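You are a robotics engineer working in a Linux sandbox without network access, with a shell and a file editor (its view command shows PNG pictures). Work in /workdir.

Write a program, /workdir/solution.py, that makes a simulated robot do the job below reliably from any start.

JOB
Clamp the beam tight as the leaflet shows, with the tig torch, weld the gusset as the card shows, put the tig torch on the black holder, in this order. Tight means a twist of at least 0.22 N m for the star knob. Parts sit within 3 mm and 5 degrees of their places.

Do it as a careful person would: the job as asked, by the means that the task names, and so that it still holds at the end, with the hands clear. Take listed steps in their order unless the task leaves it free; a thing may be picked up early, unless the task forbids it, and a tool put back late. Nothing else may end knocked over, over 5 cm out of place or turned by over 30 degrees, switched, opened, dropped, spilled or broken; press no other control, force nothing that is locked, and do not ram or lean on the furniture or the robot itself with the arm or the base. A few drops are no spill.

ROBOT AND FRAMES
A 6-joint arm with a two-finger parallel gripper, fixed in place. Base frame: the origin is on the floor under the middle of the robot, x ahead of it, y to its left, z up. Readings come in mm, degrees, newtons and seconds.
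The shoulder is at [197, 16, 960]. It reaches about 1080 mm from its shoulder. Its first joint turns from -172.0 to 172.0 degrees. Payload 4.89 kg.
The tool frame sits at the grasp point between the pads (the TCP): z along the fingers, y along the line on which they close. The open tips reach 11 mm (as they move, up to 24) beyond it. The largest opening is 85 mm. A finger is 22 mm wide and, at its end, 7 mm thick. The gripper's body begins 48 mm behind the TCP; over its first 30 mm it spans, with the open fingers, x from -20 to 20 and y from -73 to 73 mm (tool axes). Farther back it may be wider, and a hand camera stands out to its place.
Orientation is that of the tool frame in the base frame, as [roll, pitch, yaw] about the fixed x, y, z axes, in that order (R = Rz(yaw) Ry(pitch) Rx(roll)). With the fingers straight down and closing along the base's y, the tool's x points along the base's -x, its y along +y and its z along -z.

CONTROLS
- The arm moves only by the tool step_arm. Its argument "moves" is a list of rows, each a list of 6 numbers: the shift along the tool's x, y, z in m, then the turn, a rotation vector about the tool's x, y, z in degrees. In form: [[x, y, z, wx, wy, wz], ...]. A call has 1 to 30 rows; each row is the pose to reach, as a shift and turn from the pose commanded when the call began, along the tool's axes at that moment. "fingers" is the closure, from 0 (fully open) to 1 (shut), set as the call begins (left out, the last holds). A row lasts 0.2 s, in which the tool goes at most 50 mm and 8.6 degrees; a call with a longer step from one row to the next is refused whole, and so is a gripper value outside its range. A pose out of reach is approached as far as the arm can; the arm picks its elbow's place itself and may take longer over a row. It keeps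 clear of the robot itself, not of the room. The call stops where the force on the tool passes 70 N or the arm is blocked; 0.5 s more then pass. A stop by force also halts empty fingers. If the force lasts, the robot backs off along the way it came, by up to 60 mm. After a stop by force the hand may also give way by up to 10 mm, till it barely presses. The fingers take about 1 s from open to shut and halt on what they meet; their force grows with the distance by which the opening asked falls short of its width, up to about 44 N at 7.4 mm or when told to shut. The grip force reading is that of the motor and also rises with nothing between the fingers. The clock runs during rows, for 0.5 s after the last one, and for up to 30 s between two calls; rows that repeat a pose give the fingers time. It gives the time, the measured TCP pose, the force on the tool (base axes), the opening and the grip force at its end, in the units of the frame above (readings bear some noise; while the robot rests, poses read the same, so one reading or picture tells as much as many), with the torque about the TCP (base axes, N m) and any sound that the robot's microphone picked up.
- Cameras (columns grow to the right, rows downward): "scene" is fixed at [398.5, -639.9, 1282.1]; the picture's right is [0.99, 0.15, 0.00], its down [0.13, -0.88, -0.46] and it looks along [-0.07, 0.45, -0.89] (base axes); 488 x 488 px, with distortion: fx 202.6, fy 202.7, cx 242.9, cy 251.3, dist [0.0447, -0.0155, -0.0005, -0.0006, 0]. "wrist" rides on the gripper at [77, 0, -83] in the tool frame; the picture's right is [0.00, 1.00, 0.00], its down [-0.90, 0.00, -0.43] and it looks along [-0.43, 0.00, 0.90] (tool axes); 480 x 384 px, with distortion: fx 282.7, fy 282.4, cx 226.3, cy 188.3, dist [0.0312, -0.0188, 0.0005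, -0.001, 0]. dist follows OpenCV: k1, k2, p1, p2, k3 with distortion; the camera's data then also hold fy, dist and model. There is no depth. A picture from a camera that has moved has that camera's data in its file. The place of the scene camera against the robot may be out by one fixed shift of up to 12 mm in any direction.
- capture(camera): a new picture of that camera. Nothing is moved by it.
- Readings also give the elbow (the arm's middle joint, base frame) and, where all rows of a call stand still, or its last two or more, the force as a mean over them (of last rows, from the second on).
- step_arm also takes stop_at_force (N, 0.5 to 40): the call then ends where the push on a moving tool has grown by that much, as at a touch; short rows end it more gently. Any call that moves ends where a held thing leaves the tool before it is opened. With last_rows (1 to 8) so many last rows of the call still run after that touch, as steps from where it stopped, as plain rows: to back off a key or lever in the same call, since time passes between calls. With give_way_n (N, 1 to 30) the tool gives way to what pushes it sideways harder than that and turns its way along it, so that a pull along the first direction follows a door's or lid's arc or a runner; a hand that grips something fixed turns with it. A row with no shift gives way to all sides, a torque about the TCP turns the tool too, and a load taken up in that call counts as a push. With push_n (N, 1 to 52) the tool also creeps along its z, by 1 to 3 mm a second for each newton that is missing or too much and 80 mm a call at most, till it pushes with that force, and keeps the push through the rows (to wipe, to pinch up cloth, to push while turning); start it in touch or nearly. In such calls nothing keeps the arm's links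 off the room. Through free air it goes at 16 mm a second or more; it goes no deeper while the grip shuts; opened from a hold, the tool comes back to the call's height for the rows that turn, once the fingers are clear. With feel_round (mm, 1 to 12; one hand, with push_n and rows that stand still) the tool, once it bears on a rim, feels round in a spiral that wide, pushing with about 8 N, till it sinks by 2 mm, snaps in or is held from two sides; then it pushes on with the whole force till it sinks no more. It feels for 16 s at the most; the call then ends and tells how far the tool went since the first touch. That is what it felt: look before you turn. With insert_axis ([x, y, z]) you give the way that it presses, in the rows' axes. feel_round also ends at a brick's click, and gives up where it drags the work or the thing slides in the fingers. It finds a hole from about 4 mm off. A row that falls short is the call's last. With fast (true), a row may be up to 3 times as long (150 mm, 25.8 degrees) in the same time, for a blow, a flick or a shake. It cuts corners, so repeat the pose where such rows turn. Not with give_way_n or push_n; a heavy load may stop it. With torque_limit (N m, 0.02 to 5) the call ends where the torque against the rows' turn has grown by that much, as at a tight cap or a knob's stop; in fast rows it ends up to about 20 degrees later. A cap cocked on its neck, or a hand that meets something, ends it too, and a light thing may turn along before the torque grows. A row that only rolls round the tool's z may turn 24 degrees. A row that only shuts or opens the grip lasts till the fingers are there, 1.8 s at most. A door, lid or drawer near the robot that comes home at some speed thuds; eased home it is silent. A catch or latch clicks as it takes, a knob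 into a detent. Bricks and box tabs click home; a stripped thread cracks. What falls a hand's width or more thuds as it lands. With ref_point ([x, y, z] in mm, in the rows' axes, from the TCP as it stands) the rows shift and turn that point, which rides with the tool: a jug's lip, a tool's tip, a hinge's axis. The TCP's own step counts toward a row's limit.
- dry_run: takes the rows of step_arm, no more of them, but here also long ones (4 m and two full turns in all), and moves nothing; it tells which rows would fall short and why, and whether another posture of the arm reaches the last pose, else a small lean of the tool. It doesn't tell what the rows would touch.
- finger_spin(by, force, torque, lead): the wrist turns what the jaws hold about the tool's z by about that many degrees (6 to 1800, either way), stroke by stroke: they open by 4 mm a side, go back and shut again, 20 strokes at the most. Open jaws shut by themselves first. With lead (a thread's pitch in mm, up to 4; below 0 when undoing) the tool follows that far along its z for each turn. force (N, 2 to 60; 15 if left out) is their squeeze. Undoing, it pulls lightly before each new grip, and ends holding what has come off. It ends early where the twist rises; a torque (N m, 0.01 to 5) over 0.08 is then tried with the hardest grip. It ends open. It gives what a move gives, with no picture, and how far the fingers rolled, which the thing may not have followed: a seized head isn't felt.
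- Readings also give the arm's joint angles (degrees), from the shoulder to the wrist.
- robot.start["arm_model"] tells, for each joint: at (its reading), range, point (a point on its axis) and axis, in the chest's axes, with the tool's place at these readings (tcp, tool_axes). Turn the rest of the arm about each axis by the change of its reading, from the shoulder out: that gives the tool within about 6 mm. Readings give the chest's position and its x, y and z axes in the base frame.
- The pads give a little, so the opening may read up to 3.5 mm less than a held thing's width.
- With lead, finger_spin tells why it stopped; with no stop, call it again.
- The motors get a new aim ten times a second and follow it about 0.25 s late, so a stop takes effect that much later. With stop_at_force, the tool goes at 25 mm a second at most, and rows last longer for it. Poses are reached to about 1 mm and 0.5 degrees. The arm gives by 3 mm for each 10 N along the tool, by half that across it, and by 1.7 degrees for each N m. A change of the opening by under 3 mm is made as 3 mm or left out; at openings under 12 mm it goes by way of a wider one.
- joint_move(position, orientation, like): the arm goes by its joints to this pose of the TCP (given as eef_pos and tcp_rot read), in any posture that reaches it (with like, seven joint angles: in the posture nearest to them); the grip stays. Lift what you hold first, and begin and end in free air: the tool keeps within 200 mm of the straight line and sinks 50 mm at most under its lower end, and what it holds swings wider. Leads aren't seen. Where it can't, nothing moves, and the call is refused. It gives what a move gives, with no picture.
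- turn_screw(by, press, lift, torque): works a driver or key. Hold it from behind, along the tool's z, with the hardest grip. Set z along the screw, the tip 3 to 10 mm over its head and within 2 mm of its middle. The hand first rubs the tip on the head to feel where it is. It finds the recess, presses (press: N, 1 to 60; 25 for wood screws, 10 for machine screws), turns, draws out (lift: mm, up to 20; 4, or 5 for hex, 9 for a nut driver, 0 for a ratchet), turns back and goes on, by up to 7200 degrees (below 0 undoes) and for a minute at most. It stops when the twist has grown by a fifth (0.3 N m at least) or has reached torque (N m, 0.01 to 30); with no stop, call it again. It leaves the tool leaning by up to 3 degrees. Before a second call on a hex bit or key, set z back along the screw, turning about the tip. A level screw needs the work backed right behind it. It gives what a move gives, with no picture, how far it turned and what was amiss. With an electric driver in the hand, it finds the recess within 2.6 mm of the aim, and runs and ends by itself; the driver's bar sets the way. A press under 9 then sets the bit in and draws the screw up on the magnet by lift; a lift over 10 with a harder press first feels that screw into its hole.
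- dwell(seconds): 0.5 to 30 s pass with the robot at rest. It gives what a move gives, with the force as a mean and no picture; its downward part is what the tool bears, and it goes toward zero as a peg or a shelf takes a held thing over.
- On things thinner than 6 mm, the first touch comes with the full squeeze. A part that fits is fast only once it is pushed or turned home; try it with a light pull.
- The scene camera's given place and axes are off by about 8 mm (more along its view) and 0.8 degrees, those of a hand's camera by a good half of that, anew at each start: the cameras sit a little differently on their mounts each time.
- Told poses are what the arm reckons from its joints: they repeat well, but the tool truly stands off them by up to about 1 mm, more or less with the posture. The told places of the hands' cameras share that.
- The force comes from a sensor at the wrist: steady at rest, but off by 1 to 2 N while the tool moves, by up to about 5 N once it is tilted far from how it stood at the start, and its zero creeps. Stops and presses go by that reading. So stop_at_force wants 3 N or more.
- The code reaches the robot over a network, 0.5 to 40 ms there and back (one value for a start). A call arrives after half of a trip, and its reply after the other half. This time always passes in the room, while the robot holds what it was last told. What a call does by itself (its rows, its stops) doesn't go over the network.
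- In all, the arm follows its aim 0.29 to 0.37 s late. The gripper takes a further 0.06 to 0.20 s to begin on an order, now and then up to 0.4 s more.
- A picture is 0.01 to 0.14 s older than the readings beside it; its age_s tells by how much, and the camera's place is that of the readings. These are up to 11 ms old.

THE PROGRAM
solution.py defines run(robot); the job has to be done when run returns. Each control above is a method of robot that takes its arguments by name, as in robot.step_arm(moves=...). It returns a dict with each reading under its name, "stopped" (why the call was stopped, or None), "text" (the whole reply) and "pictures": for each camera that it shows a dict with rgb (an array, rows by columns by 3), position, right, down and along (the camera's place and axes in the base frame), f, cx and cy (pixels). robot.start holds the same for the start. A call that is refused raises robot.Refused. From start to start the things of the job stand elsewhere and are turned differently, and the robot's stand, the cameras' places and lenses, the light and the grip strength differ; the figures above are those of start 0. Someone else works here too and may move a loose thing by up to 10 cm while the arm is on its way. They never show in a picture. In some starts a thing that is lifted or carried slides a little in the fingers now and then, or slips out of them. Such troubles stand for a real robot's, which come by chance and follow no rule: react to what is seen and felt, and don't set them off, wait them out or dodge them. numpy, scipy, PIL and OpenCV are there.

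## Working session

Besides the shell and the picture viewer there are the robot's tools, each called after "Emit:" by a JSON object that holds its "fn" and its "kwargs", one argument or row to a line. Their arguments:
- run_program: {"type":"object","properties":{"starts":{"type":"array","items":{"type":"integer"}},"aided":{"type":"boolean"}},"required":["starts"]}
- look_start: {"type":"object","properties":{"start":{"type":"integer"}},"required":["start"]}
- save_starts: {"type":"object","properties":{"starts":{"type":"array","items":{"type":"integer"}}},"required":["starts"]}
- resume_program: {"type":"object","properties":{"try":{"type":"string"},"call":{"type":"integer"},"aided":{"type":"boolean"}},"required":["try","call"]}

Start 0 reads:
t: 0.0
eef_pos: [261.3, -556.3, 1034.2]
tcp_rot: [-179.9, 0.0, -180.0]
wrist_force: [0.0, 0.0, 0.0]
wrist_torque: [0.0, 0.0, 0.0]
width: 85.1
grip_force: 0.0
joint angles: [-83.3, 13.1, 0.0, 91.3, 104.5, 90.0, -83.2]
elbow: [78.1, -95.1, 1374.2]
chest position: [0.1, 0.1, 960.0]
chest axes: [[1.0, 0.0004, 0.0], [-0.0004, 1.0, 0.0], [0.0, 0.0, 1.0]]
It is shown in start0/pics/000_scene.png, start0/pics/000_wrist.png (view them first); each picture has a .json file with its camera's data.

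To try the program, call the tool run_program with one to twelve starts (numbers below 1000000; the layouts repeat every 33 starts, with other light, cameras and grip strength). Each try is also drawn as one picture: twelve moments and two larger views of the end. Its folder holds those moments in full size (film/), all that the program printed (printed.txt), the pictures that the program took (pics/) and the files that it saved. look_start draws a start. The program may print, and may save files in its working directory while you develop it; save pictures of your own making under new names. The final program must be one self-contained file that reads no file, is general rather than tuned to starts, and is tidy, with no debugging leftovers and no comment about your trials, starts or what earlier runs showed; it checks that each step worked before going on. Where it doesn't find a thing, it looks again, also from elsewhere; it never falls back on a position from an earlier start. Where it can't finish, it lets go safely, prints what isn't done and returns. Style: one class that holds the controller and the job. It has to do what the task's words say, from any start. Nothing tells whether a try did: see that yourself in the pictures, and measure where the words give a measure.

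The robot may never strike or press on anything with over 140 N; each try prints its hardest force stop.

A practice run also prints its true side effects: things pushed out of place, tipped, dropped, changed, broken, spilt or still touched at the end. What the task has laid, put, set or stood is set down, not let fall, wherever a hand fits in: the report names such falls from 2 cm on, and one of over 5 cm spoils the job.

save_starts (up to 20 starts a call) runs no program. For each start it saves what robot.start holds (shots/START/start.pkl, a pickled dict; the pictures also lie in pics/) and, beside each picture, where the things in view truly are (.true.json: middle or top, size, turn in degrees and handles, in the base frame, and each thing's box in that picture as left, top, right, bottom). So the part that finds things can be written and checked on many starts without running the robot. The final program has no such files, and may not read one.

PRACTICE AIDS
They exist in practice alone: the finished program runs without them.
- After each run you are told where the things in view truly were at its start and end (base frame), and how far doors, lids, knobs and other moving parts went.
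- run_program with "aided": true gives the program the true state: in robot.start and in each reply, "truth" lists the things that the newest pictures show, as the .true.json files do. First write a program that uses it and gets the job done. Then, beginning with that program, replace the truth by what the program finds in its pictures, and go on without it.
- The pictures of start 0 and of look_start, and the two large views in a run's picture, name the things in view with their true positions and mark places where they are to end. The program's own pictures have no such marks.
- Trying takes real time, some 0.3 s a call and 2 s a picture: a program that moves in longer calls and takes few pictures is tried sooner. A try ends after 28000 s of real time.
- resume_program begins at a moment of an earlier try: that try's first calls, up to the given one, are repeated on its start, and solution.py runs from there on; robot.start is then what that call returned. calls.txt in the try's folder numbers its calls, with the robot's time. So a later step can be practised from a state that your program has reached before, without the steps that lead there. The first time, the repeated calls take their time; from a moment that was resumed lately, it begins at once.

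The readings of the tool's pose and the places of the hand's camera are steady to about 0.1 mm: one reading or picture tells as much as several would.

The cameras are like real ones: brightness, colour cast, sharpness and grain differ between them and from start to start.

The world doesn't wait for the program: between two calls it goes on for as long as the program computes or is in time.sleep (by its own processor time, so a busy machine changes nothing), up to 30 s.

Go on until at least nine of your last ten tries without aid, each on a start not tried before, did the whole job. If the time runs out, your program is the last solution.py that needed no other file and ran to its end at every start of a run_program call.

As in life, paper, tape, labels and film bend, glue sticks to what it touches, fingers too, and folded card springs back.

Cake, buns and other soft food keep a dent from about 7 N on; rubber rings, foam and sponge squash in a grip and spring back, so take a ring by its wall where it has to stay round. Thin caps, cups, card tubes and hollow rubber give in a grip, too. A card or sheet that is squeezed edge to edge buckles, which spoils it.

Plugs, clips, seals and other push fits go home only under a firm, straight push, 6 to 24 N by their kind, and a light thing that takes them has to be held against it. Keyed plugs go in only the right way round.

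```bash
cd /workdir && ls -laR . | head -50 && cat start0/pics/*.json && nproc && python3 -V && pip list 2>/dev/null
```

```text
.:
total 16
drwxr-xr-x  4 agent agent 4096 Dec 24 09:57 .
drwxr-xr-x 22 root  root  4096 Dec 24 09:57 ..
drwxr-xr-x  2 agent agent 4096 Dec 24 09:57 pics
drwxr-xr-x  3 agent agent 4096 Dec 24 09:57 start0

./pics:
total 8
drwxr-xr-x 2 agent agent 4096 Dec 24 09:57 .
drwxr-xr-x 4 agent agent 4096 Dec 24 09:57 ..

./start0:
total 12
drwxr-xr-x 3 agent agent 4096 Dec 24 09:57 .
drwxr-xr-x 4 agent agent 4096 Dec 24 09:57 ..
drwxr-xr-x 2 agent agent 4096 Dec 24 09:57 pics

./start0/pics:
total 632
drwxr-xr-x 2 agent agent   4096 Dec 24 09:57 .
drwxr-xr-x 3 agent agent   4096 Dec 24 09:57 ..
-rw-r--r-- 1 agent agent    275 Jan  1  1970 000_scene.json
-rw-r--r-- 1 agent agent 363257 Jan  1  1970 000_scene.png
-rw-r--r-- 1 agent agent    274 Jan  1  1970 000_wrist.json
-rw-r--r-- 1 agent agent 263184 Jan  1  1970 000_wrist.png
{"position": [398.5, -639.9, 1282.1], "right": [0.9893, 0.1458, 0.0], "down": [0.1297, -0.8806, -0.4558], "along": [-0.0664, 0.451, -0.8901], "f": 202.6, "cx": 242.9, "cy": 251.3, "fy": 202.7, "dist": [0.0447, -0.0155, -0.0005, -0.0006, 0], "model": "radial", "age_s": 0.104}{"position": [184.7, -555.5, 1117.4], "right": [0.0008, 1.0, -0.0003], "down": [0.9019, -0.0007, 0.4319], "along": [0.4319, -0.0007, -0.9019], "f": 282.7, "cx": 226.3, "cy": 188.3, "fy": 282.4, "dist": [0.0312, -0.0188, 0.0005, -0.001, 0], "model": "radial", "age_s": 0.017}2
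Python 3.13.15
```

View /workdir/start0/pics/000_scene.png

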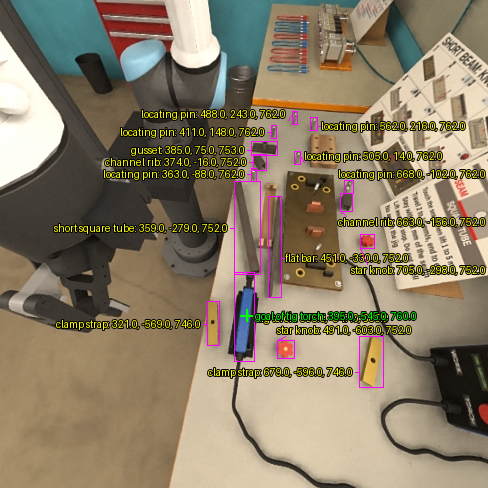

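View /workdir/start0/pics/000_wrist.png

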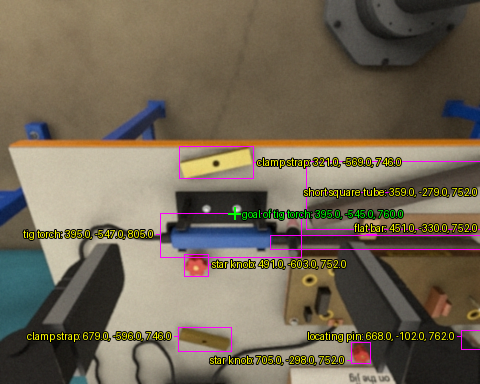

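Emit:
{"fn": "save_starts", "kwargs": {
  "starts": [0,1,2,3,4,5,6,7,8,9,10,11,12,13,14,15,16,17,18,19]
}}

```text
shots/0: start.pkl, pics/000_scene.true.json, pics/000_wrist.true.json
shots/1: start.pkl, pics/000_scene.true.json, pics/000_wrist.true.json
shots/2: start.pkl, pics/000_scene.true.json, pics/000_wrist.true.json
shots/3: start.pkl, pics/000_scene.true.json, pics/000_wrist.true.json
shots/4: start.pkl, pics/000_scene.true.json, pics/000_wrist.true.json
shots/5: start.pkl, pics/000_scene.true.json, pics/000_wrist.true.json
shots/6: start.pkl, pics/000_scene.true.json, pics/000_wrist.true.json
shots/7: start.pkl, pics/000_scene.true.json, pics/000_wrist.true.json
shots/8: start.pkl, pics/000_scene.true.json, pics/000_wrist.true.json
shots/9: start.pkl, pics/000_scene.true.json, pics/000_wrist.true.json
shots/10: start.pkl, pics/000_scene.true.json, pics/000_wrist.true.json
shots/11: start.pkl, pics/000_scene.true.json, pics/000_wrist.true.json
shots/12: start.pkl, pics/000_scene.true.json, pics/000_wrist.true.json
shots/13: start.pkl, pics/000_scene.true.json, pics/000_wrist.true.json
shots/14: start.pkl, pics/000_scene.true.json, pics/000_wrist.true.json
shots/15: start.pkl, pics/000_scene.true.json, pics/000_wrist.true.json
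shots/16: start.pkl, pics/000_scene.true.json, pics/000_wrist.true.json
shots/17: start.pkl, pics/000_scene.true.json, pics/000_wrist.true.json
shots/18: start.pkl, pics/000_scene.true.json, pics/000_wrist.true.json
shots/19: start.pkl, pics/000_scene.true.json, pics/000_wrist.true.json
```

Emit:
{"fn": "look_start", "kwargs": {
  "start": 1
}}

```text
t: 0.0
eef_pos: [633.3, 14.1, 1074.2]
tcp_rot: [-180.0, 0.1, -180.0]
wrist_force: [0.0, 0.0, 0.0]
wrist_torque: [0.0, 0.0, 0.0]
width: 85.2
grip_force: 0.0
joint angles: [-12.2, 9.5, 0.0, 89.7, 99.3, 90.0, -12.2]
elbow: [130.1, -8.2, 1379.1]
chest position: [0.1, -0.1, 960.0]
chest axes: [[1.0, 0.0004, 0.0], [-0.0004, 1.0, 0.0], [0.0, 0.0, 1.0]]
pictures: runs/002_start1/pics/000_scene.png, runs/002_start1/pics/000_wrist.png
```

View /workdir/runs/002_start1/pics/000_scene.png

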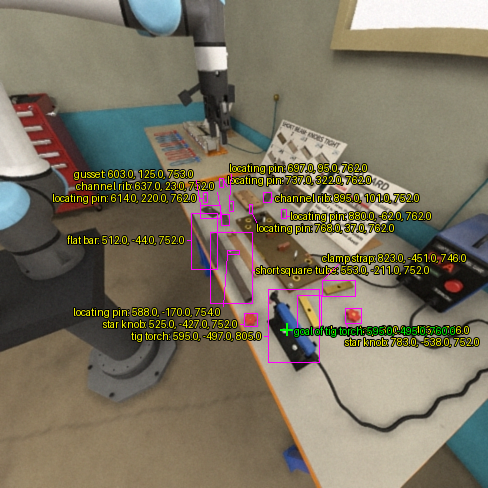

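View /workdir/runs/002_start1/pics/000_wrist.png

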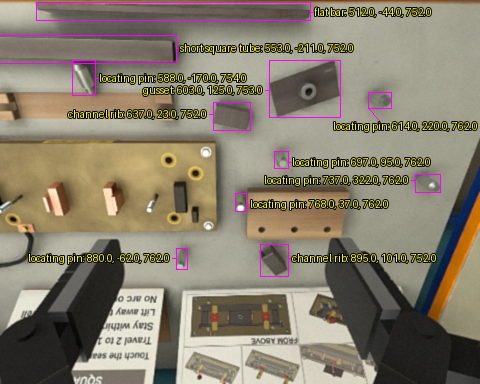

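```bash
cd /workdir && mkdir -p v && cat > mont.py <<'E'
import sys,cv2,numpy as np
def mont(files,out,cols,scale=1.0):
    ims=[cv2.imread(f) for f in files]
    ims=[cv2.resize(i,None,fx=scale,fy=scale,interpolation=cv2.INTER_CUBIC) for i in ims]
    h=max(i.shape[0] for i in ims);w=max(i.shape[1] for i in ims)
    rows=(len(ims)+cols-1)//cols
    M=np.zeros((rows*h,cols*w,3),np.uint8)
    for k,i in enumerate(ims):
        M[k//cols*h:k//cols*h+i.shape[0],k%cols*w:k%cols*w+i.shape[1]]=i
        cv2.putText(M,files[k][-32:],(k%cols*w+3,k//cols*h+14),0,0.45,(0,255,255),1)
    cv2.imwrite(out,M)
if __name__=='__main__':
    mont(sys.argv[4:],sys.argv[1],int(sys.argv[2]),float(sys.argv[3]))
E
python3 mont.py v/a.png 4 1 $(for i in 0 1 2 3 4 5 6 7 8 9 10 11; do echo shots/$i/pics/000_scene.png; done)
python3 mont.py v/b.png 4 1 $(for i in 0 1 2 3 4 5 6 7 8 9 10 11; do echo shots/$i/pics/000_wrist.png; done)
```

```text
(no output)
```

View /workdir/v/a.png

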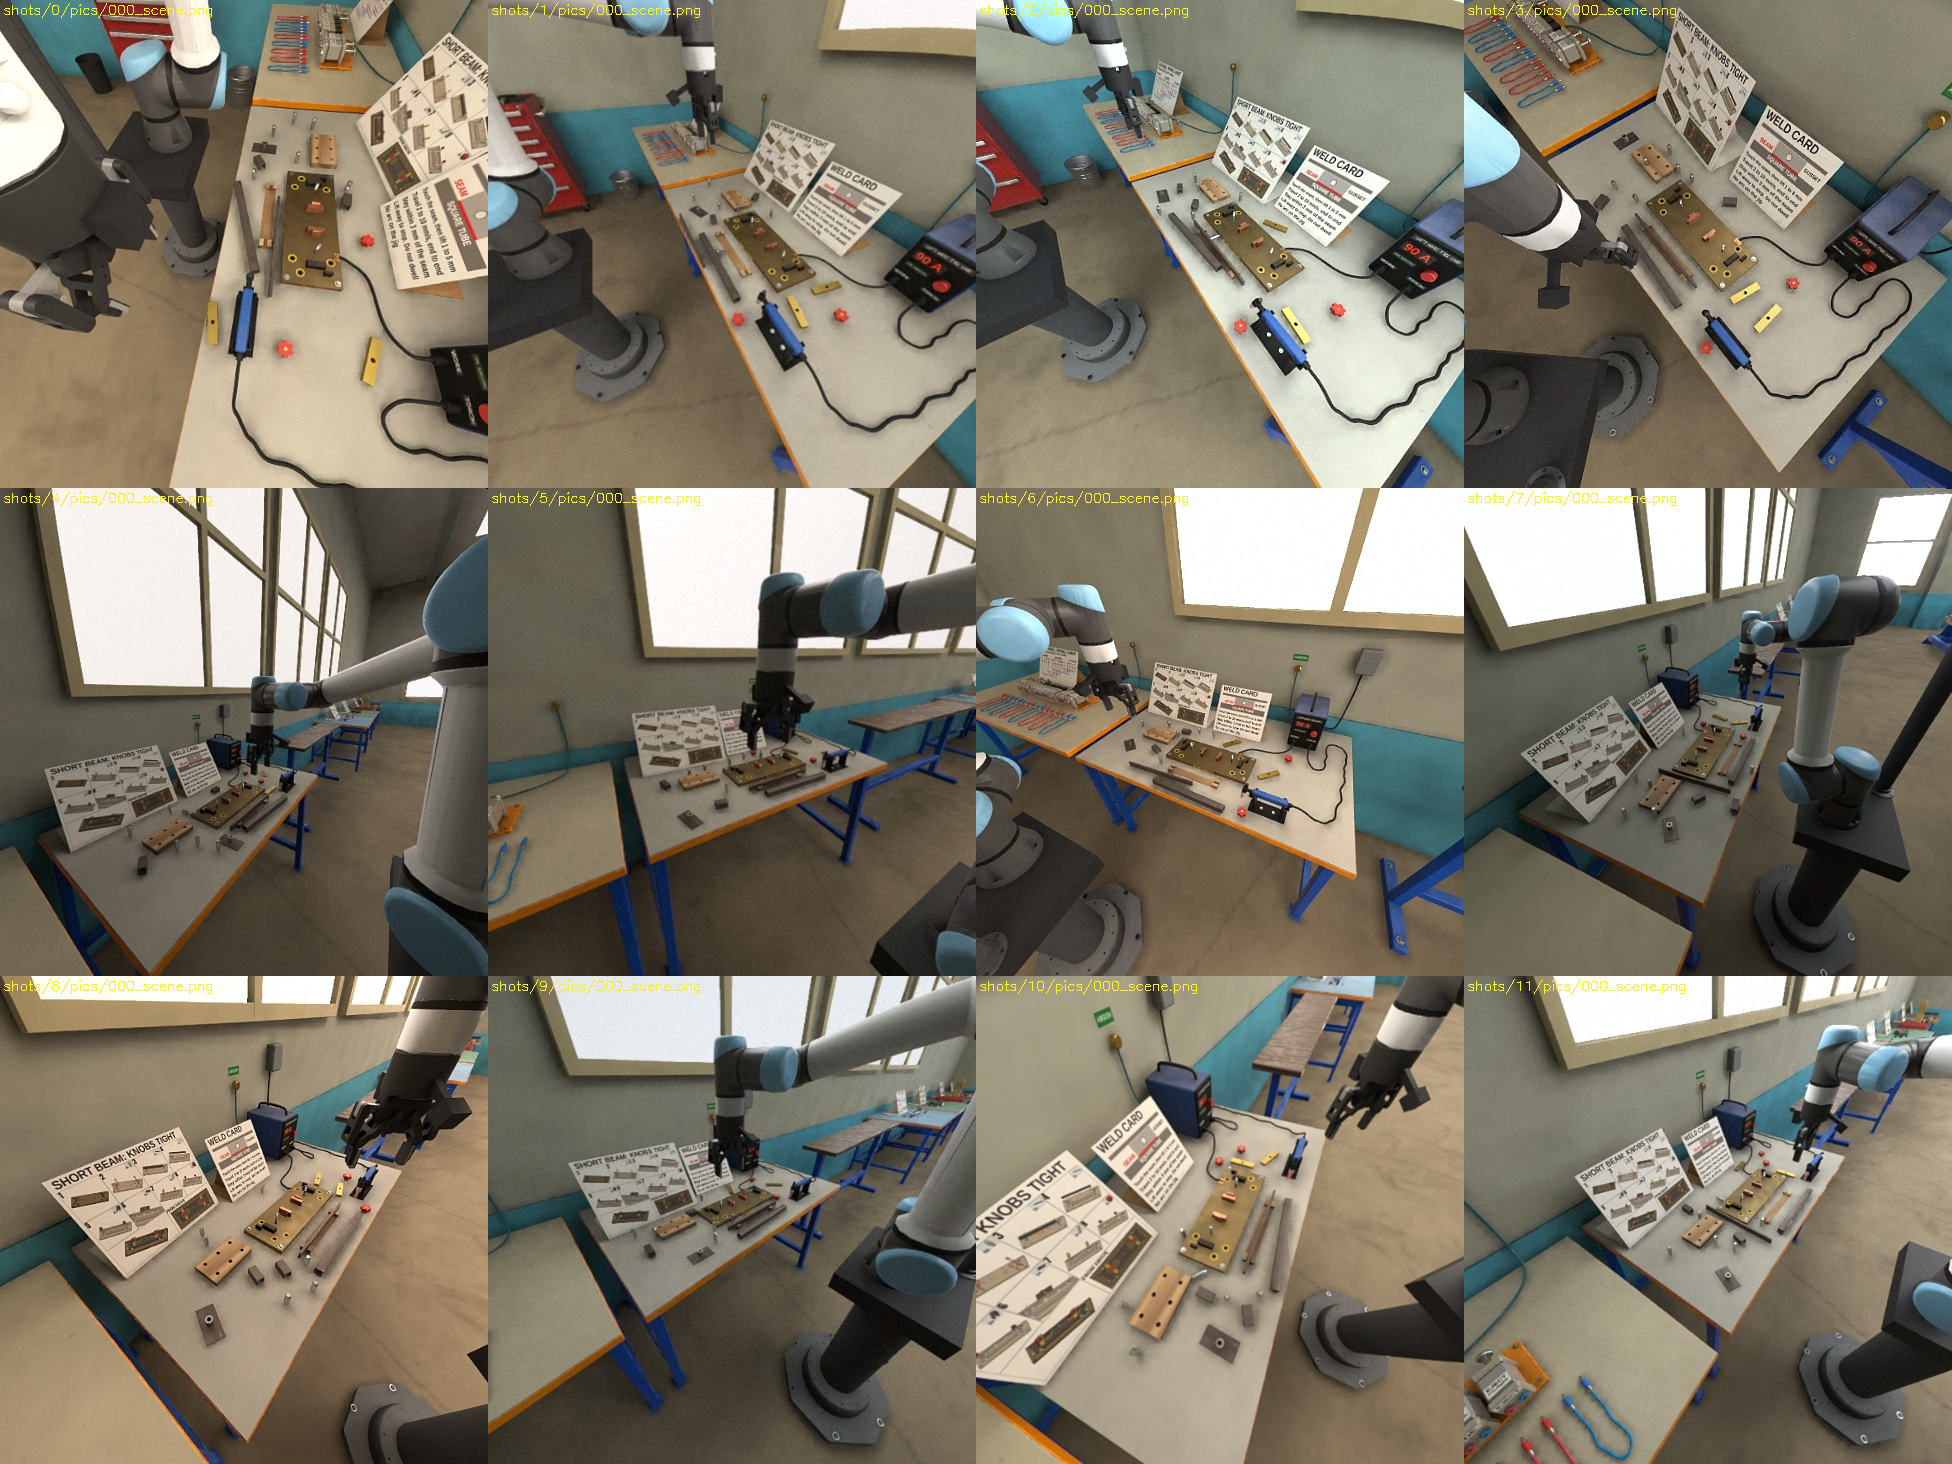

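View /workdir/v/b.png

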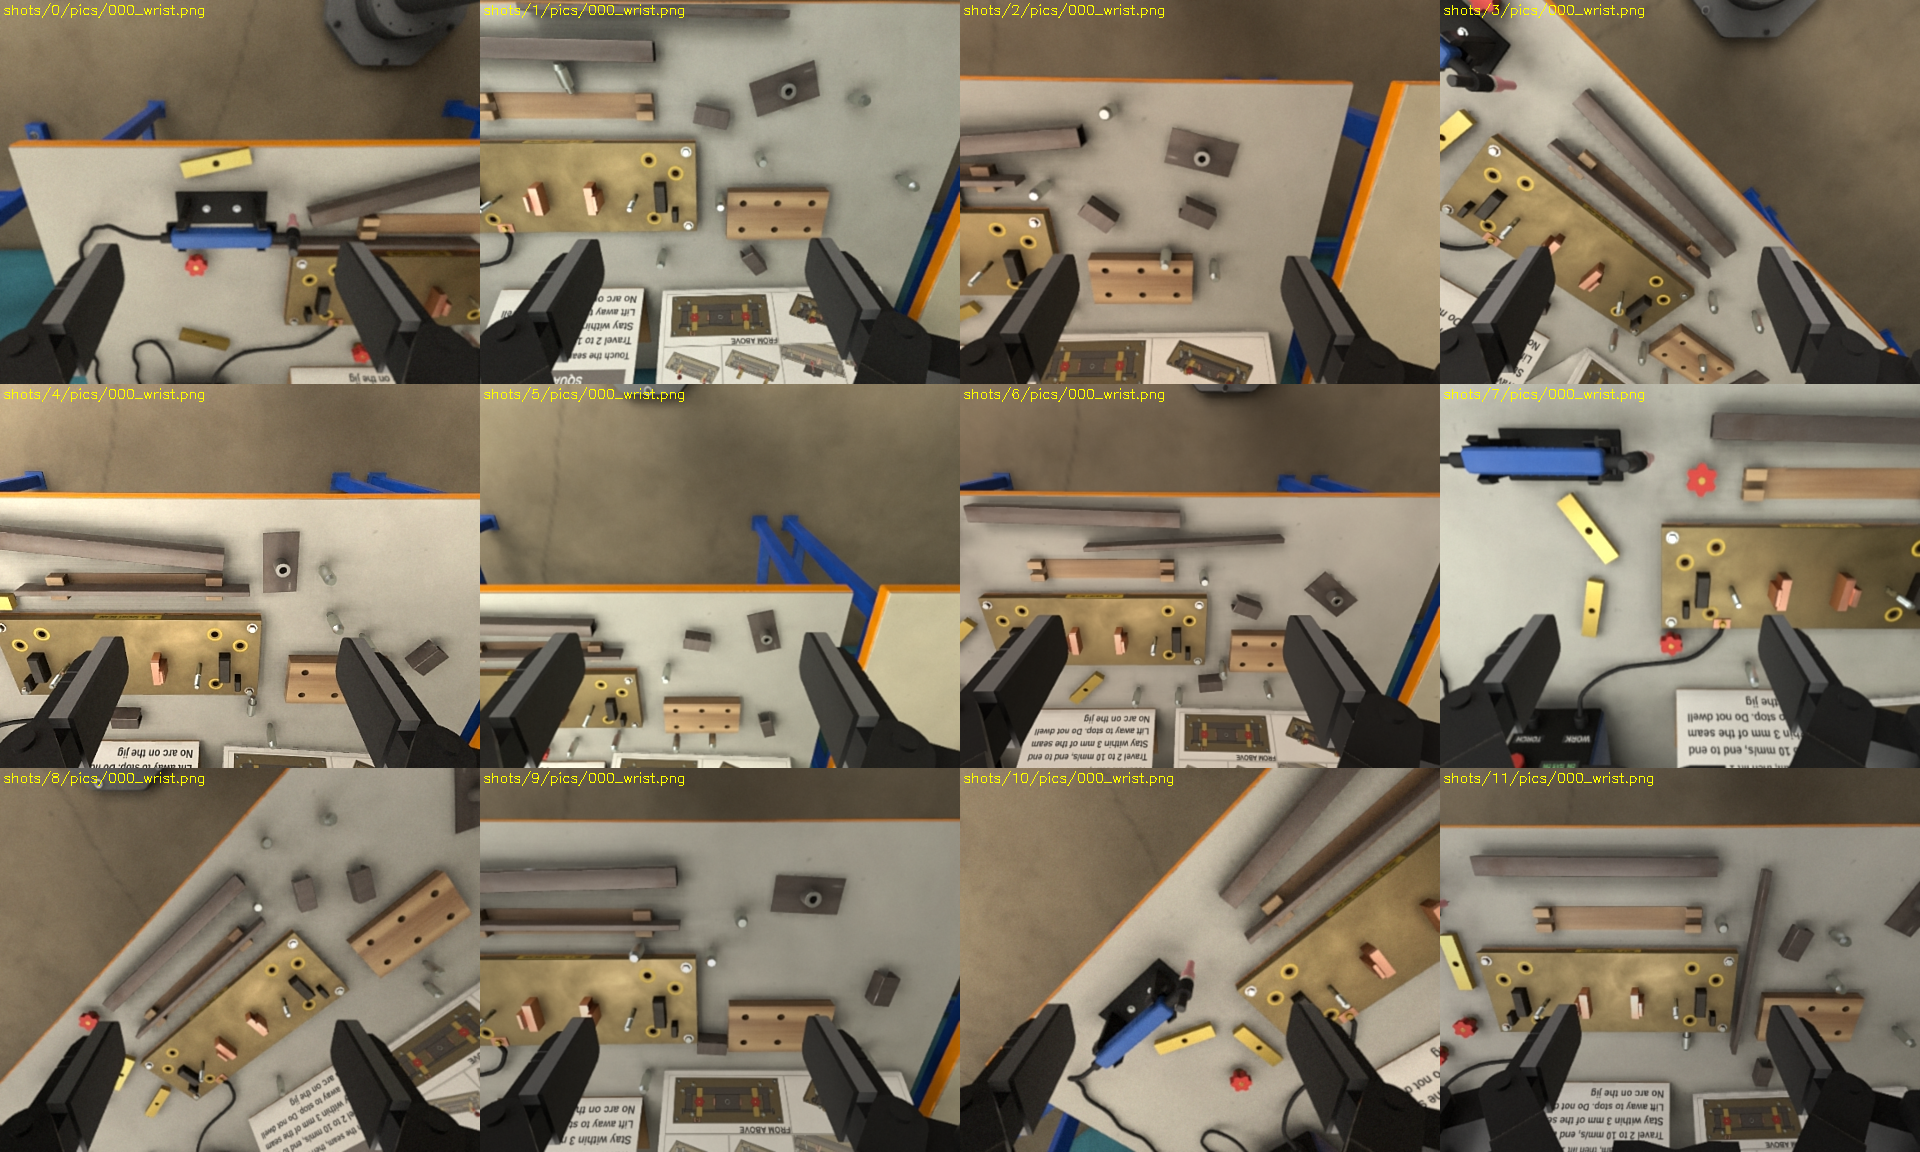

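Emit:
{"fn": "save_starts", "kwargs": {
  "starts": [20,21,22,23,24,25,26,27,28,29,30,31,32,33,34,35,36]
}}

```text
shots/20: start.pkl, pics/000_scene.true.json, pics/000_wrist.true.json
shots/21: start.pkl, pics/000_scene.true.json, pics/000_wrist.true.json
shots/22: start.pkl, pics/000_scene.true.json, pics/000_wrist.true.json
shots/23: start.pkl, pics/000_scene.true.json, pics/000_wrist.true.json
shots/24: start.pkl, pics/000_scene.true.json, pics/000_wrist.true.json
shots/25: start.pkl, pics/000_scene.true.json, pics/000_wrist.true.json
shots/26: start.pkl, pics/000_scene.true.json, pics/000_wrist.true.json
shots/27: start.pkl, pics/000_scene.true.json, pics/000_wrist.true.json
shots/28: start.pkl, pics/000_scene.true.json, pics/000_wrist.true.json
shots/29: start.pkl, pics/000_scene.true.json, pics/000_wrist.true.json
shots/30: start.pkl, pics/000_scene.true.json, pics/000_wrist.true.json
shots/31: start.pkl, pics/000_scene.true.json, pics/000_wrist.true.json
shots/32: start.pkl, pics/000_scene.true.json, pics/000_wrist.true.json
shots/33: start.pkl, pics/000_scene.true.json, pics/000_wrist.true.json
shots/34: start.pkl, pics/000_scene.true.json, pics/000_wrist.true.json
shots/35: start.pkl, pics/000_scene.true.json, pics/000_wrist.true.json
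shots/36: start.pkl, pics/000_scene.true.json, pics/000_wrist.true.json
```

```bash
cd /workdir && cat > dump.py <<'E'
import json,pickle,sys,numpy as np
for s in map(int,sys.argv[1:]):
    d=pickle.load(open(f'shots/{s}/start.pkl','rb'))
    T={}
    for c in('scene','wrist'):
        for t in json.load(open(f'shots/{s}/pics/000_{c}.true.json'))['things']:
            T[(t['name'],tuple(t['centre']))]=t
    print('==',s,d['eef_pos'],d['tcp_rot'],d['joint angles'],d['pictures']['scene']['position'])
    for k,t in sorted(T.items()):
        print('   ',t['name'],t['centre'],t['size'],t['yaw'],t['tilt'],t['foot_top_z'])
E
python3 dump.py 1 2 3 4
```

```text
== 1 [633.3, 14.1, 1074.2] [-180.0, 0.1, -180.0] [-12.2, 9.5, 0.0, 89.7, 99.3, 90.0, -12.2] [ 406.8 -636.1 1285.8]
    channel rib [637.0, 23.0, 752.0] [25.0, 48.0, 25.0] 168.0 0 [740.0, 765.0]
    channel rib [895.0, 101.0, 752.0] [25.0, 48.0, 25.0] 127.0 0 [740.0, 765.0]
    clamp strap [690.0, -473.0, 746.0] [22.0, 96.0, 12.0] -13.0 0 [740.0, 752.0]
    clamp strap [823.0, -451.0, 746.0] [22.0, 96.0, 12.0] 81.0 0 [740.0, 752.0]
    flat bar [512.0, -44.0, 752.0] [320.0, 8.0, 25.0] 89.0 0 [740.0, 765.0]
    gusset [603.0, 125.0, 753.0] [90.0, 48.0, 26.0] 109.0 0 [740.0, 766.0]
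    locating pin [588.0, -170.0, 754.0] [16.0, 16.0, 45.0] -104.0 61 [734.0, 775.0]
    locating pin [614.0, 220.0, 762.0] [16.0, 16.0, 45.0] 175.0 0 [740.0, 785.0]
    locating pin [697.0, 95.0, 762.0] [16.0, 16.0, 45.0] 21.0 0 [740.0, 785.0]
    locating pin [737.0, 322.0, 762.0] [16.0, 16.0, 45.0] 17.0 0 [740.0, 785.0]
    locating pin [768.0, 37.0, 762.0] [16.0, 16.0, 45.0] 27.0 0 [740.0, 785.0]
    locating pin [880.0, -62.0, 762.0] [16.0, 16.0, 45.0] -180.0 0 [740.0, 785.0]
    short square tube [553.0, -211.0, 752.0] [320.0, 25.0, 25.0] -91.0 0 [740.0, 765.0]
    star knob [525.0, -427.0, 752.0] [35.0, 35.0, 25.0] -24.0 0 [740.0, 765.0]
    star knob [783.0, -538.0, 752.0] [35.0, 35.0, 25.0] -118.0 0 [740.0, 765.0]
    tig torch [595.0, -497.0, 805.0] [181.0, 22.0, 91.0] -90.0 0 [760.0, 851.0]
== 2 [551.9, 95.8, 1020.0] [-180.0, -0.1, -180.0] [-4.5, 1.5, 0.0, 106.8, 108.2, 90.0, -4.5] [ 407.5 -638.5 1284.3]
    channel rib [674.0, 115.0, 752.0] [25.0, 48.0, 25.0] -26.0 0 [740.0, 765.0]
    channel rib [678.0, -25.0, 752.0] [25.0, 48.0, 25.0] 139.0 0 [740.0, 765.0]
    clamp strap [673.0, -609.0, 746.0] [22.0, 96.0, 12.0] -9.0 0 [740.0, 752.0]
    clamp strap [887.0, -299.0, 746.0] [22.0, 96.0, 12.0] 26.0 0 [740.0, 752.0]
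    flat bar [625.0, -280.0, 756.0] [320.0, 8.0, 25.0] -90.0 0 [744.0, 769.0]
    gusset [589.0, 118.0, 753.0] [90.0, 48.0, 26.0] -104.0 0 [740.0, 766.0]
    locating pin [532.0, 8.0, 762.0] [16.0, 16.0, 45.0] 43.0 0 [740.0, 785.0]
    locating pin [634.0, -91.0, 762.0] [16.0, 16.0, 45.0] -95.0 0 [740.0, 785.0]
    locating pin [652.0, -224.0, 749.0] [16.0, 16.0, 45.0] -81.0 84 [735.0, 762.0]
    locating pin [745.0, 69.0, 762.0] [16.0, 16.0, 45.0] 14.0 0 [740.0, 785.0]
    locating pin [768.0, 143.0, 762.0] [16.0, 16.0, 45.0] -139.0 0 [740.0, 785.0]
    locating pin [867.0, -95.0, 762.0] [16.0, 16.0, 45.0] 49.0 0 [740.0, 785.0]
    short square tube [578.0, -192.0, 752.0] [320.0, 25.0, 25.0] -85.0 0 [740.0, 765.0]
    star knob [541.0, -536.0, 752.0] [35.0, 35.0, 25.0] -68.0 0 [740.0, 765.0]
    star knob [796.0, -643.0, 752.0] [35.0, 35.0, 25.0] -167.0 0 [740.0, 765.0]
    tig torch [595.0, -597.0, 805.0] [181.0, 22.0, 91.0] -90.0 0 [760.0, 851.0]
== 3 [347.4, -286.0, 1044.9] [180.0, 0.0, -180.0] [-64.2, -13.6, 0.0, 116.3, 102.7, 90.0, -64.2] [ 227.8 -499.4 1444.5]
    channel rib [648.0, -78.0, 752.0] [25.0, 48.0, 25.0] 67.0 0 [740.0, 765.0]
    channel rib [684.0, -518.0, 752.0] [25.0, 48.0, 25.0] -1.0 0 [740.0, 765.0]
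    clamp strap [309.0, -647.0, 746.0] [22.0, 96.0, 12.0] -132.0 0 [740.0, 752.0]
    clamp strap [375.0, -581.0, 746.0] [22.0, 96.0, 12.0] -145.0 0 [740.0, 752.0]
    flat bar [491.0, -322.0, 756.0] [320.0, 8.0, 25.0] -135.0 0 [744.0, 769.0]
    gusset [935.0, -101.0, 753.0] [90.0, 48.0, 26.0] 135.0 0 [740.0, 766.0]
    locating pin [665.0, -198.0, 762.0] [16.0, 16.0, 45.0] 111.0 0 [740.0, 785.0]
    locating pin [712.0, -114.0, 762.0] [16.0, 16.0, 45.0] 0.0 0 [740.0, 785.0]
    locating pin [764.0, -379.0, 762.0] [16.0, 16.0, 45.0] 159.0 0 [740.0, 785.0]
    locating pin [803.0, -326.0, 762.0] [16.0, 16.0, 45.0] 24.0 0 [740.0, 785.0]
    locating pin [816.0, -208.0, 768.0] [16.0, 16.0, 45.0] 89.0 0 [746.0, 791.0]
    locating pin [886.0, -283.0, 762.0] [16.0, 16.0, 45.0] -99.0 0 [740.0, 785.0]
    short square tube [439.0, -284.0, 752.0] [320.0, 25.0, 25.0] 41.0 0 [740.0, 765.0]
    star knob [216.0, -479.0, 752.0] [35.0, 35.0, 25.0] -28.0 0 [740.0, 765.0]
    star knob [414.0, -719.0, 752.0] [35.0, 35.0, 25.0] 93.0 0 [740.0, 765.0]
    tig torch [246.0, -525.0, 805.0] [181.0, 22.0, 91.0] -135.0 0 [760.0, 851.0]
== 4 [560.4, -97.8, 1025.9] [180.0, -0.1, 179.9] [-26.3, 2.4, 0.0, 104.9, 107.2, 90.1, -26.2] [ 232.7  482.2 1296.7]
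    channel rib [797.0, 214.0, 752.0] [25.0, 48.0, 25.0] 54.0 0 [740.0, 765.0]
    channel rib [942.0, -282.0, 752.0] [25.0, 48.0, 25.0] 179.0 0 [740.0, 765.0]
    clamp strap [701.0, -463.0, 746.0] [22.0, 96.0, 12.0] 179.0 0 [740.0, 752.0]
    clamp strap [847.0, -654.0, 746.0] [22.0, 96.0, 12.0] -144.0 0 [740.0, 752.0]
    flat bar [675.0, -230.0, 756.0] [320.0, 8.0, 25.0] -90.0 0 [744.0, 769.0]
    gusset [640.0, -27.0, 753.0] [90.0, 48.0, 26.0] 3.0 0 [740.0, 766.0]
    locating pin [647.0, 32.0, 762.0] [16.0, 16.0, 45.0] 162.0 0 [740.0, 785.0]
    locating pin [724.0, 55.0, 762.0] [16.0, 16.0, 45.0] -156.0 0 [740.0, 785.0]
    locating pin [764.0, 111.0, 762.0] [16.0, 16.0, 45.0] 5.0 0 [740.0, 785.0]
    locating pin [916.0, -56.0, 748.0] [16.0, 16.0, 45.0] 86.0 90 [737.0, 759.0]
    locating pin [970.0, 161.0, 762.0] [16.0, 16.0, 45.0] -153.0 0 [740.0, 785.0]
    locating pin [973.0, -20.0, 762.0] [16.0, 16.0, 45.0] 41.0 0 [740.0, 785.0]
    short square tube [614.0, -266.0, 752.0] [320.0, 25.0, 25.0] -96.0 0 [740.0, 765.0]
    star knob [791.0, -518.0, 752.0] [35.0, 35.0, 25.0] -71.0 0 [740.0, 765.0]
    star knob [935.0, -564.0, 752.0] [35.0, 35.0, 25.0] -14.0 0 [740.0, 765.0]
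    tig torch [645.0, -547.0, 805.0] [181.0, 22.0, 91.0] -90.0 0 [760.0, 851.0]
```

```bash
cd /workdir && cat > base.py <<'E'
import numpy as np, cv2, pickle
from scipy.spatial.transform import Rotation as Rot
def rpy(r): return Rot.from_euler('xyz',r,degrees=True).as_matrix()
def Rz(a): return Rot.from_euler('z',a,degrees=True).as_matrix()
def Ry(a): return Rot.from_euler('y',a,degrees=True).as_matrix()
def Rx(a): return Rot.from_euler('x',a,degrees=True).as_matrix()
DOWN=np.diag([-1.,1,-1])
CAM=np.array([77.,0,-83])
class Arm:
    def __init__(s,robot):
        s.r=robot; s.last=robot.start
        s.p=np.array(robot.start['eef_pos'],float); s.R=rpy(robot.start['tcp_rot'])
    def go(s,p,R=None,step=45,ang=8,hold=1,**kw):
        p=np.array(p,float); R=s.R if R is None else R
        while True:
            d=s.R.T@(p-s.p); w=Rot.from_matrix(s.R.T@R).as_rotvec(degrees=True)
            n=max(1,int(np.ceil(max(np.linalg.norm(d)/step,np.linalg.norm(w)/ang))))
            m=min(n,30-hold)
            rows=[[*(d*k/n/1000),*(w*k/n)] for k in range(1,m+1)]
            if m==n: rows+= [rows[-1]]*hold
            s.last=o=s.r.step_arm(moves=[[float(x) for x in r] for r in rows],**kw)
            if o['stopped']:
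                print('STOP',o['stopped']); s.p=np.array(o['eef_pos'],float); s.R=rpy(o['tcp_rot']); return o
            s.p=s.p+s.R@d*m/n; s.R=s.R@Rot.from_rotvec(w*m/n,degrees=True).as_matrix()
            if m==n: return o
    def cam(s,c,R,**kw):
        return s.go(np.array(c)-R@CAM,R,**kw)
E
cat base.py > solution.py; cat >> solution.py <<'E'
def run(robot):
    a=Arm(robot)
    R=Ry(-25)@DOWN
    o=a.cam([760,60,1080],R); print(o['text'],o.keys(),o['pictures'].keys())
    robot.capture(camera='wrist')
    o=a.cam([760,-220,1080],R)
    robot.capture(camera='wrist')
    o=a.cam([830,-220,1020],R)
    robot.capture(camera='wrist')
    o=a.cam([830,60,1020],R)
    o=robot.capture(camera='wrist')
    print(o['text'],o.keys(),o['pictures'].keys())
    robot.capture(camera='scene')
E
```

```text
(no output)
```

Emit:
{"fn": "run_program", "kwargs": {
  "starts": [1],
  "aided": true
}}

```text
start 1: the program ran to its end; ended at 8 s after 9 calls; force stops 0; side effects: none; picture: runs/004_start1/film.png
truly, at the start (base frame, mm): locating pin middle [768.0, 37.0, 762.0], turned 27.0 degrees; locating pin middle [737.0, 322.0, 762.0], turned 17.0 degrees; locating pin middle [588.0, -170.0, 754.0], turned -104.0 degrees; locating pin middle [880.0, -62.0, 762.0], turned -180.0 degrees; locating pin middle [697.0, 95.0, 762.0], turned 21.0 degrees; locating pin middle [614.0, 220.0, 762.0], turned 175.0 degrees; short square tube middle [553.0, -211.0, 752.0], turned -91.0 degrees; flat bar middle [512.0, -44.0, 752.0], turned 89.0 degrees; channel rib middle [637.0, 23.0, 752.0], turned 168.0 degrees; channel rib middle [895.0, 101.0, 752.0], turned 127.0 degrees; gusset middle [603.0, 125.0, 753.0], turned 109.0 degrees; clamp strap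 middle [823.0, -451.0, 746.0], turned 81.0 degrees; clamp strap middle [690.0, -473.0, 746.0], turned -13.0 degrees; star knob middle [783.0, -538.0, 752.0], turned -118.0 degrees; star knob middle [525.0, -427.0, 752.0], turned -24.0 degrees; tig torch middle [595.0, -497.0, 805.0], turned -90.0 degrees
truly, at the end (base frame, mm): locating pin middle [768.0, 37.0, 762.0], turned 27.0 degrees; locating pin middle [737.0, 322.0, 762.0], turned 17.0 degrees; locating pin middle [588.0, -170.0, 754.0], turned -104.0 degrees; locating pin middle [880.0, -62.0, 762.0], turned -180.0 degrees; locating pin middle [697.0, 95.0, 762.0], turned 21.0 degrees; locating pin middle [614.0, 220.0, 762.0], turned 175.0 degrees; short square tube middle [553.0, -211.0, 752.0], turned -91.0 degrees; flat bar middle [512.0, -44.0, 752.0], turned 89.0 degrees; channel rib middle [637.0, 23.0, 752.0], turned 168.0 degrees; channel rib middle [895.0, 101.0, 752.0], turned 127.0 degrees; gusset middle [603.0, 125.0, 753.0], turned 109.0 degrees; clamp strap middle [823.0, -451.0, 746.0], turned 81.0 degrees; clamp strap middle [690.0, -473.0, 746.0], turned -13.0 degrees; star knob middle [783.0, -538.0, 752.0], turned -118.0 degrees; star knob middle [525.0, -427.0, 752.0], turned -24.0 degrees; tig torch middle [595.0, -497.0, 805.0], turned -90.0 degrees
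t: 2.1
eef_pos: [864.5, 59.9, 1037.8]
tcp_rot: [180.0, 24.8, 179.9]
wrist_force: [0.8, -0.9, 1.0]
wrist_torque: [0.11, 0.11, 0.08]
width: 85.2
grip_force: 0.1
joint angles: [-6.1, 31.9, 0.0, 73.7, 130.2, 87.5, -5.4]
elbow: [284.1, -17.0, 1321.0]
joints allow a turn about the tool's z of: [180.0, -170.0]
chest position: [0.1, -0.1, 960.0]
chest axes: [[1.0, 0.0, 0.0], [0.0, 1.0, 0.0], [0.0, 0.0, 1.0]] dict_keys(['stopped', 'text', 't', 'eef_pos', 'tcp_rot', 'wrist_force', 'wrist_torque', 'width', 'grip_force', 'joint angles', 'elbow', "joints allow a turn about the tool's z of", 'chest position', 'chest axes', 'truth', 'pictures']) dict_keys([])
taken dict_keys(['stopped', 'text', 'taken', 'truth', 'pictures']) dict_keys(['wrist'])
```

```bash
cd /workdir && ls -R runs/004_start1; cat runs/004_start1/calls.txt; cat > rot.py <<'E'
import sys,cv2,numpy as np
out=sys.argv[1];cols=int(sys.argv[2]);sc=float(sys.argv[3]);fs=sys.argv[4:]
ims=[cv2.resize(cv2.imread(f)[::-1,::-1],None,fx=sc,fy=sc,interpolation=cv2.INTER_CUBIC) for f in fs]
while len(ims)%cols: ims.append(ims[0]*0)
cv2.imwrite(out,np.vstack([np.hstack(ims[i:i+cols]) for i in range(0,len(ims),cols)]))
E
python3 rot.py v/a.png 2 2 $(ls runs/004_start1/pics/*wrist.png | tail -4)
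```

```text
runs/004_start1:
calls.txt
film
film.png
pics
printed.txt
solution.py

runs/004_start1/film:
00_0s.png
01_0s.png
02_6s.png
03_6s.png
04_6s.png
05_6s.png
06_8s.png
07_8s.png
08_8s.png
09_8s.png
10_8s.png
11_8s.png

runs/004_start1/pics:
000_scene.json
000_scene.png
000_wrist.json
000_wrist.png
002_wrist.json
002_wrist.png
004_wrist.json
004_wrist.png
007_wrist.json
007_wrist.png
009_wrist.json
009_wrist.png
010_scene.json
010_scene.png
1 2.1 s step_arm
2 2.1 s capture
3 4.3 s step_arm
4 4.3 s capture
5 5.7 s step_arm
6 5.7 s capture
7 8.1 s step_arm
8 8.1 s capture
9 8.2 s capture
```

View /workdir/v/a.png

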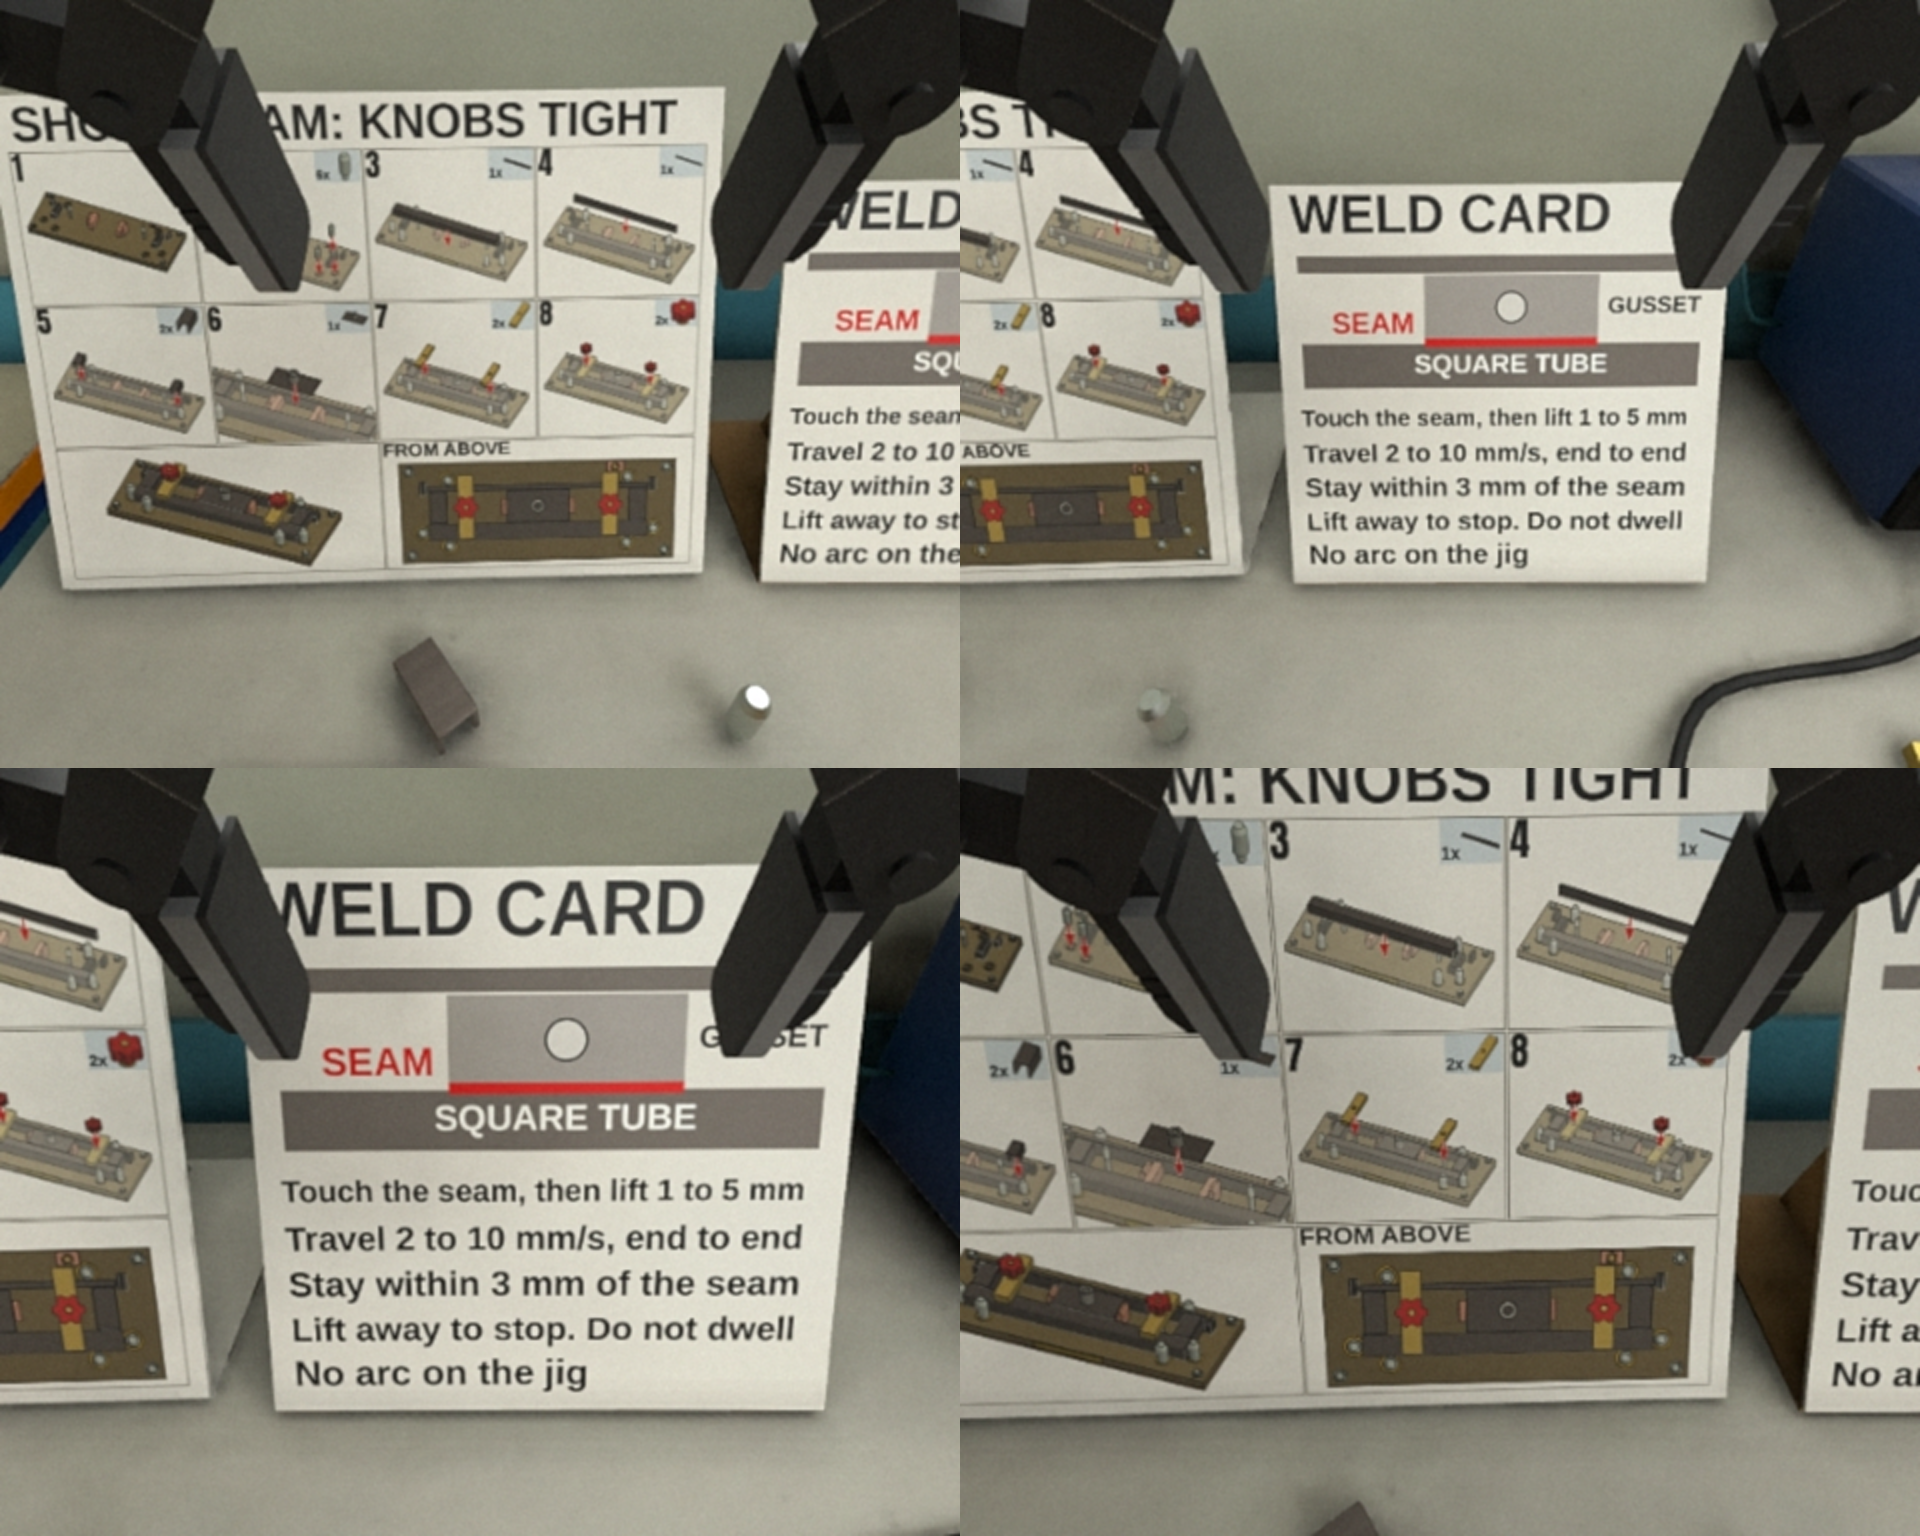

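```bash
cd /workdir && cat > camu.py <<'E'
import json,numpy as np,cv2
class Cam:
    def __init__(s,f):
        f=f.replace('.png','')
        d=json.load(open(f+'.json')); s.d=d; s.img=cv2.imread(f+'.png')
        s.p=np.array(d['position']); s.R=np.array([d['right'],d['down'],d['along']])
        s.K=np.array([[d['f'],0,d['cx']],[0,d['fy'],d['cy']],[0,0,1]]); s.D=np.array(d['dist'],float)
    def ray(s,u,v):
        x=cv2.undistortPoints(np.array([[[u,v]]],float),s.K,s.D)[0,0]
        r=s.R.T@np.array([*x,1]); return r/np.linalg.norm(r)
    def onz(s,u,v,z):
        r=s.ray(u,v); return s.p+r*(z-s.p[2])/r[2]
    def proj(s,P):
        P=np.asarray(P,float); q=(P-s.p)@s.R.T
        x=q[...,0]/q[...,2];y=q[...,1]/q[...,2];r2=x*x+y*y
        k1,k2,p1,p2,k3=s.D; g=1+k1*r2+k2*r2*r2
        return np.stack([(x*g+2*p1*x*y+p2*(r2+2*x*x))*s.K[0,0]+s.K[0,2],(y*g+p1*(r2+2*y*y)+2*p2*x*y)*s.K[1,1]+s.K[1,2]],-1)
    def plane(s,o,ex,ey,w,h,res):
        X,Y=np.meshgrid(np.arange(0,w,res),np.arange(0,h,res))
        P=np.array(o)+X[...,None]*np.array(ex)+Y[...,None]*np.array(ey)
        uv=s.proj(P).astype(np.float32)
        return cv2.remap(s.img,uv[...,0],uv[...,1],cv2.INTER_CUBIC)
def tri(obs):
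    A=np.zeros((3,3));b=np.zeros(3)
    for c,u,v in obs:
        r=c.ray(u,v);M=np.eye(3)-np.outer(r,r);A+=M;b+=M@c.p
    return np.linalg.solve(A,b)
E
python3 -c "
from camu import *
d='runs/004_start1/pics/'
a=Cam(d+'002_wrist');b=Cam(d+'004_wrist');c=Cam(d+'009_wrist')
f=lambda x,y:(479.5-x/2,383.5-y/2)
print(a.onz(*f(703,572),740),a.onz(*f(63,588),740))
print(tri([(a,*f(703,572)),(c,*f(1727-960,1397-768))]))
print(tri([(a,*f(538,148)),(c,*f(1508-960,817-768))]))
print(tri([(a,*f(537,505)),(c,*f(1508-960,1310-768))]))
"

```

```text
[977.06023532 -72.72457525 740.        ] [966.09123108 352.10447668 740.        ]
[976.01066122 -72.05510798 741.56145091]
[1103.54001423   42.57994873  978.05544619]
[993.24392964  40.49232297 790.44595022]
```

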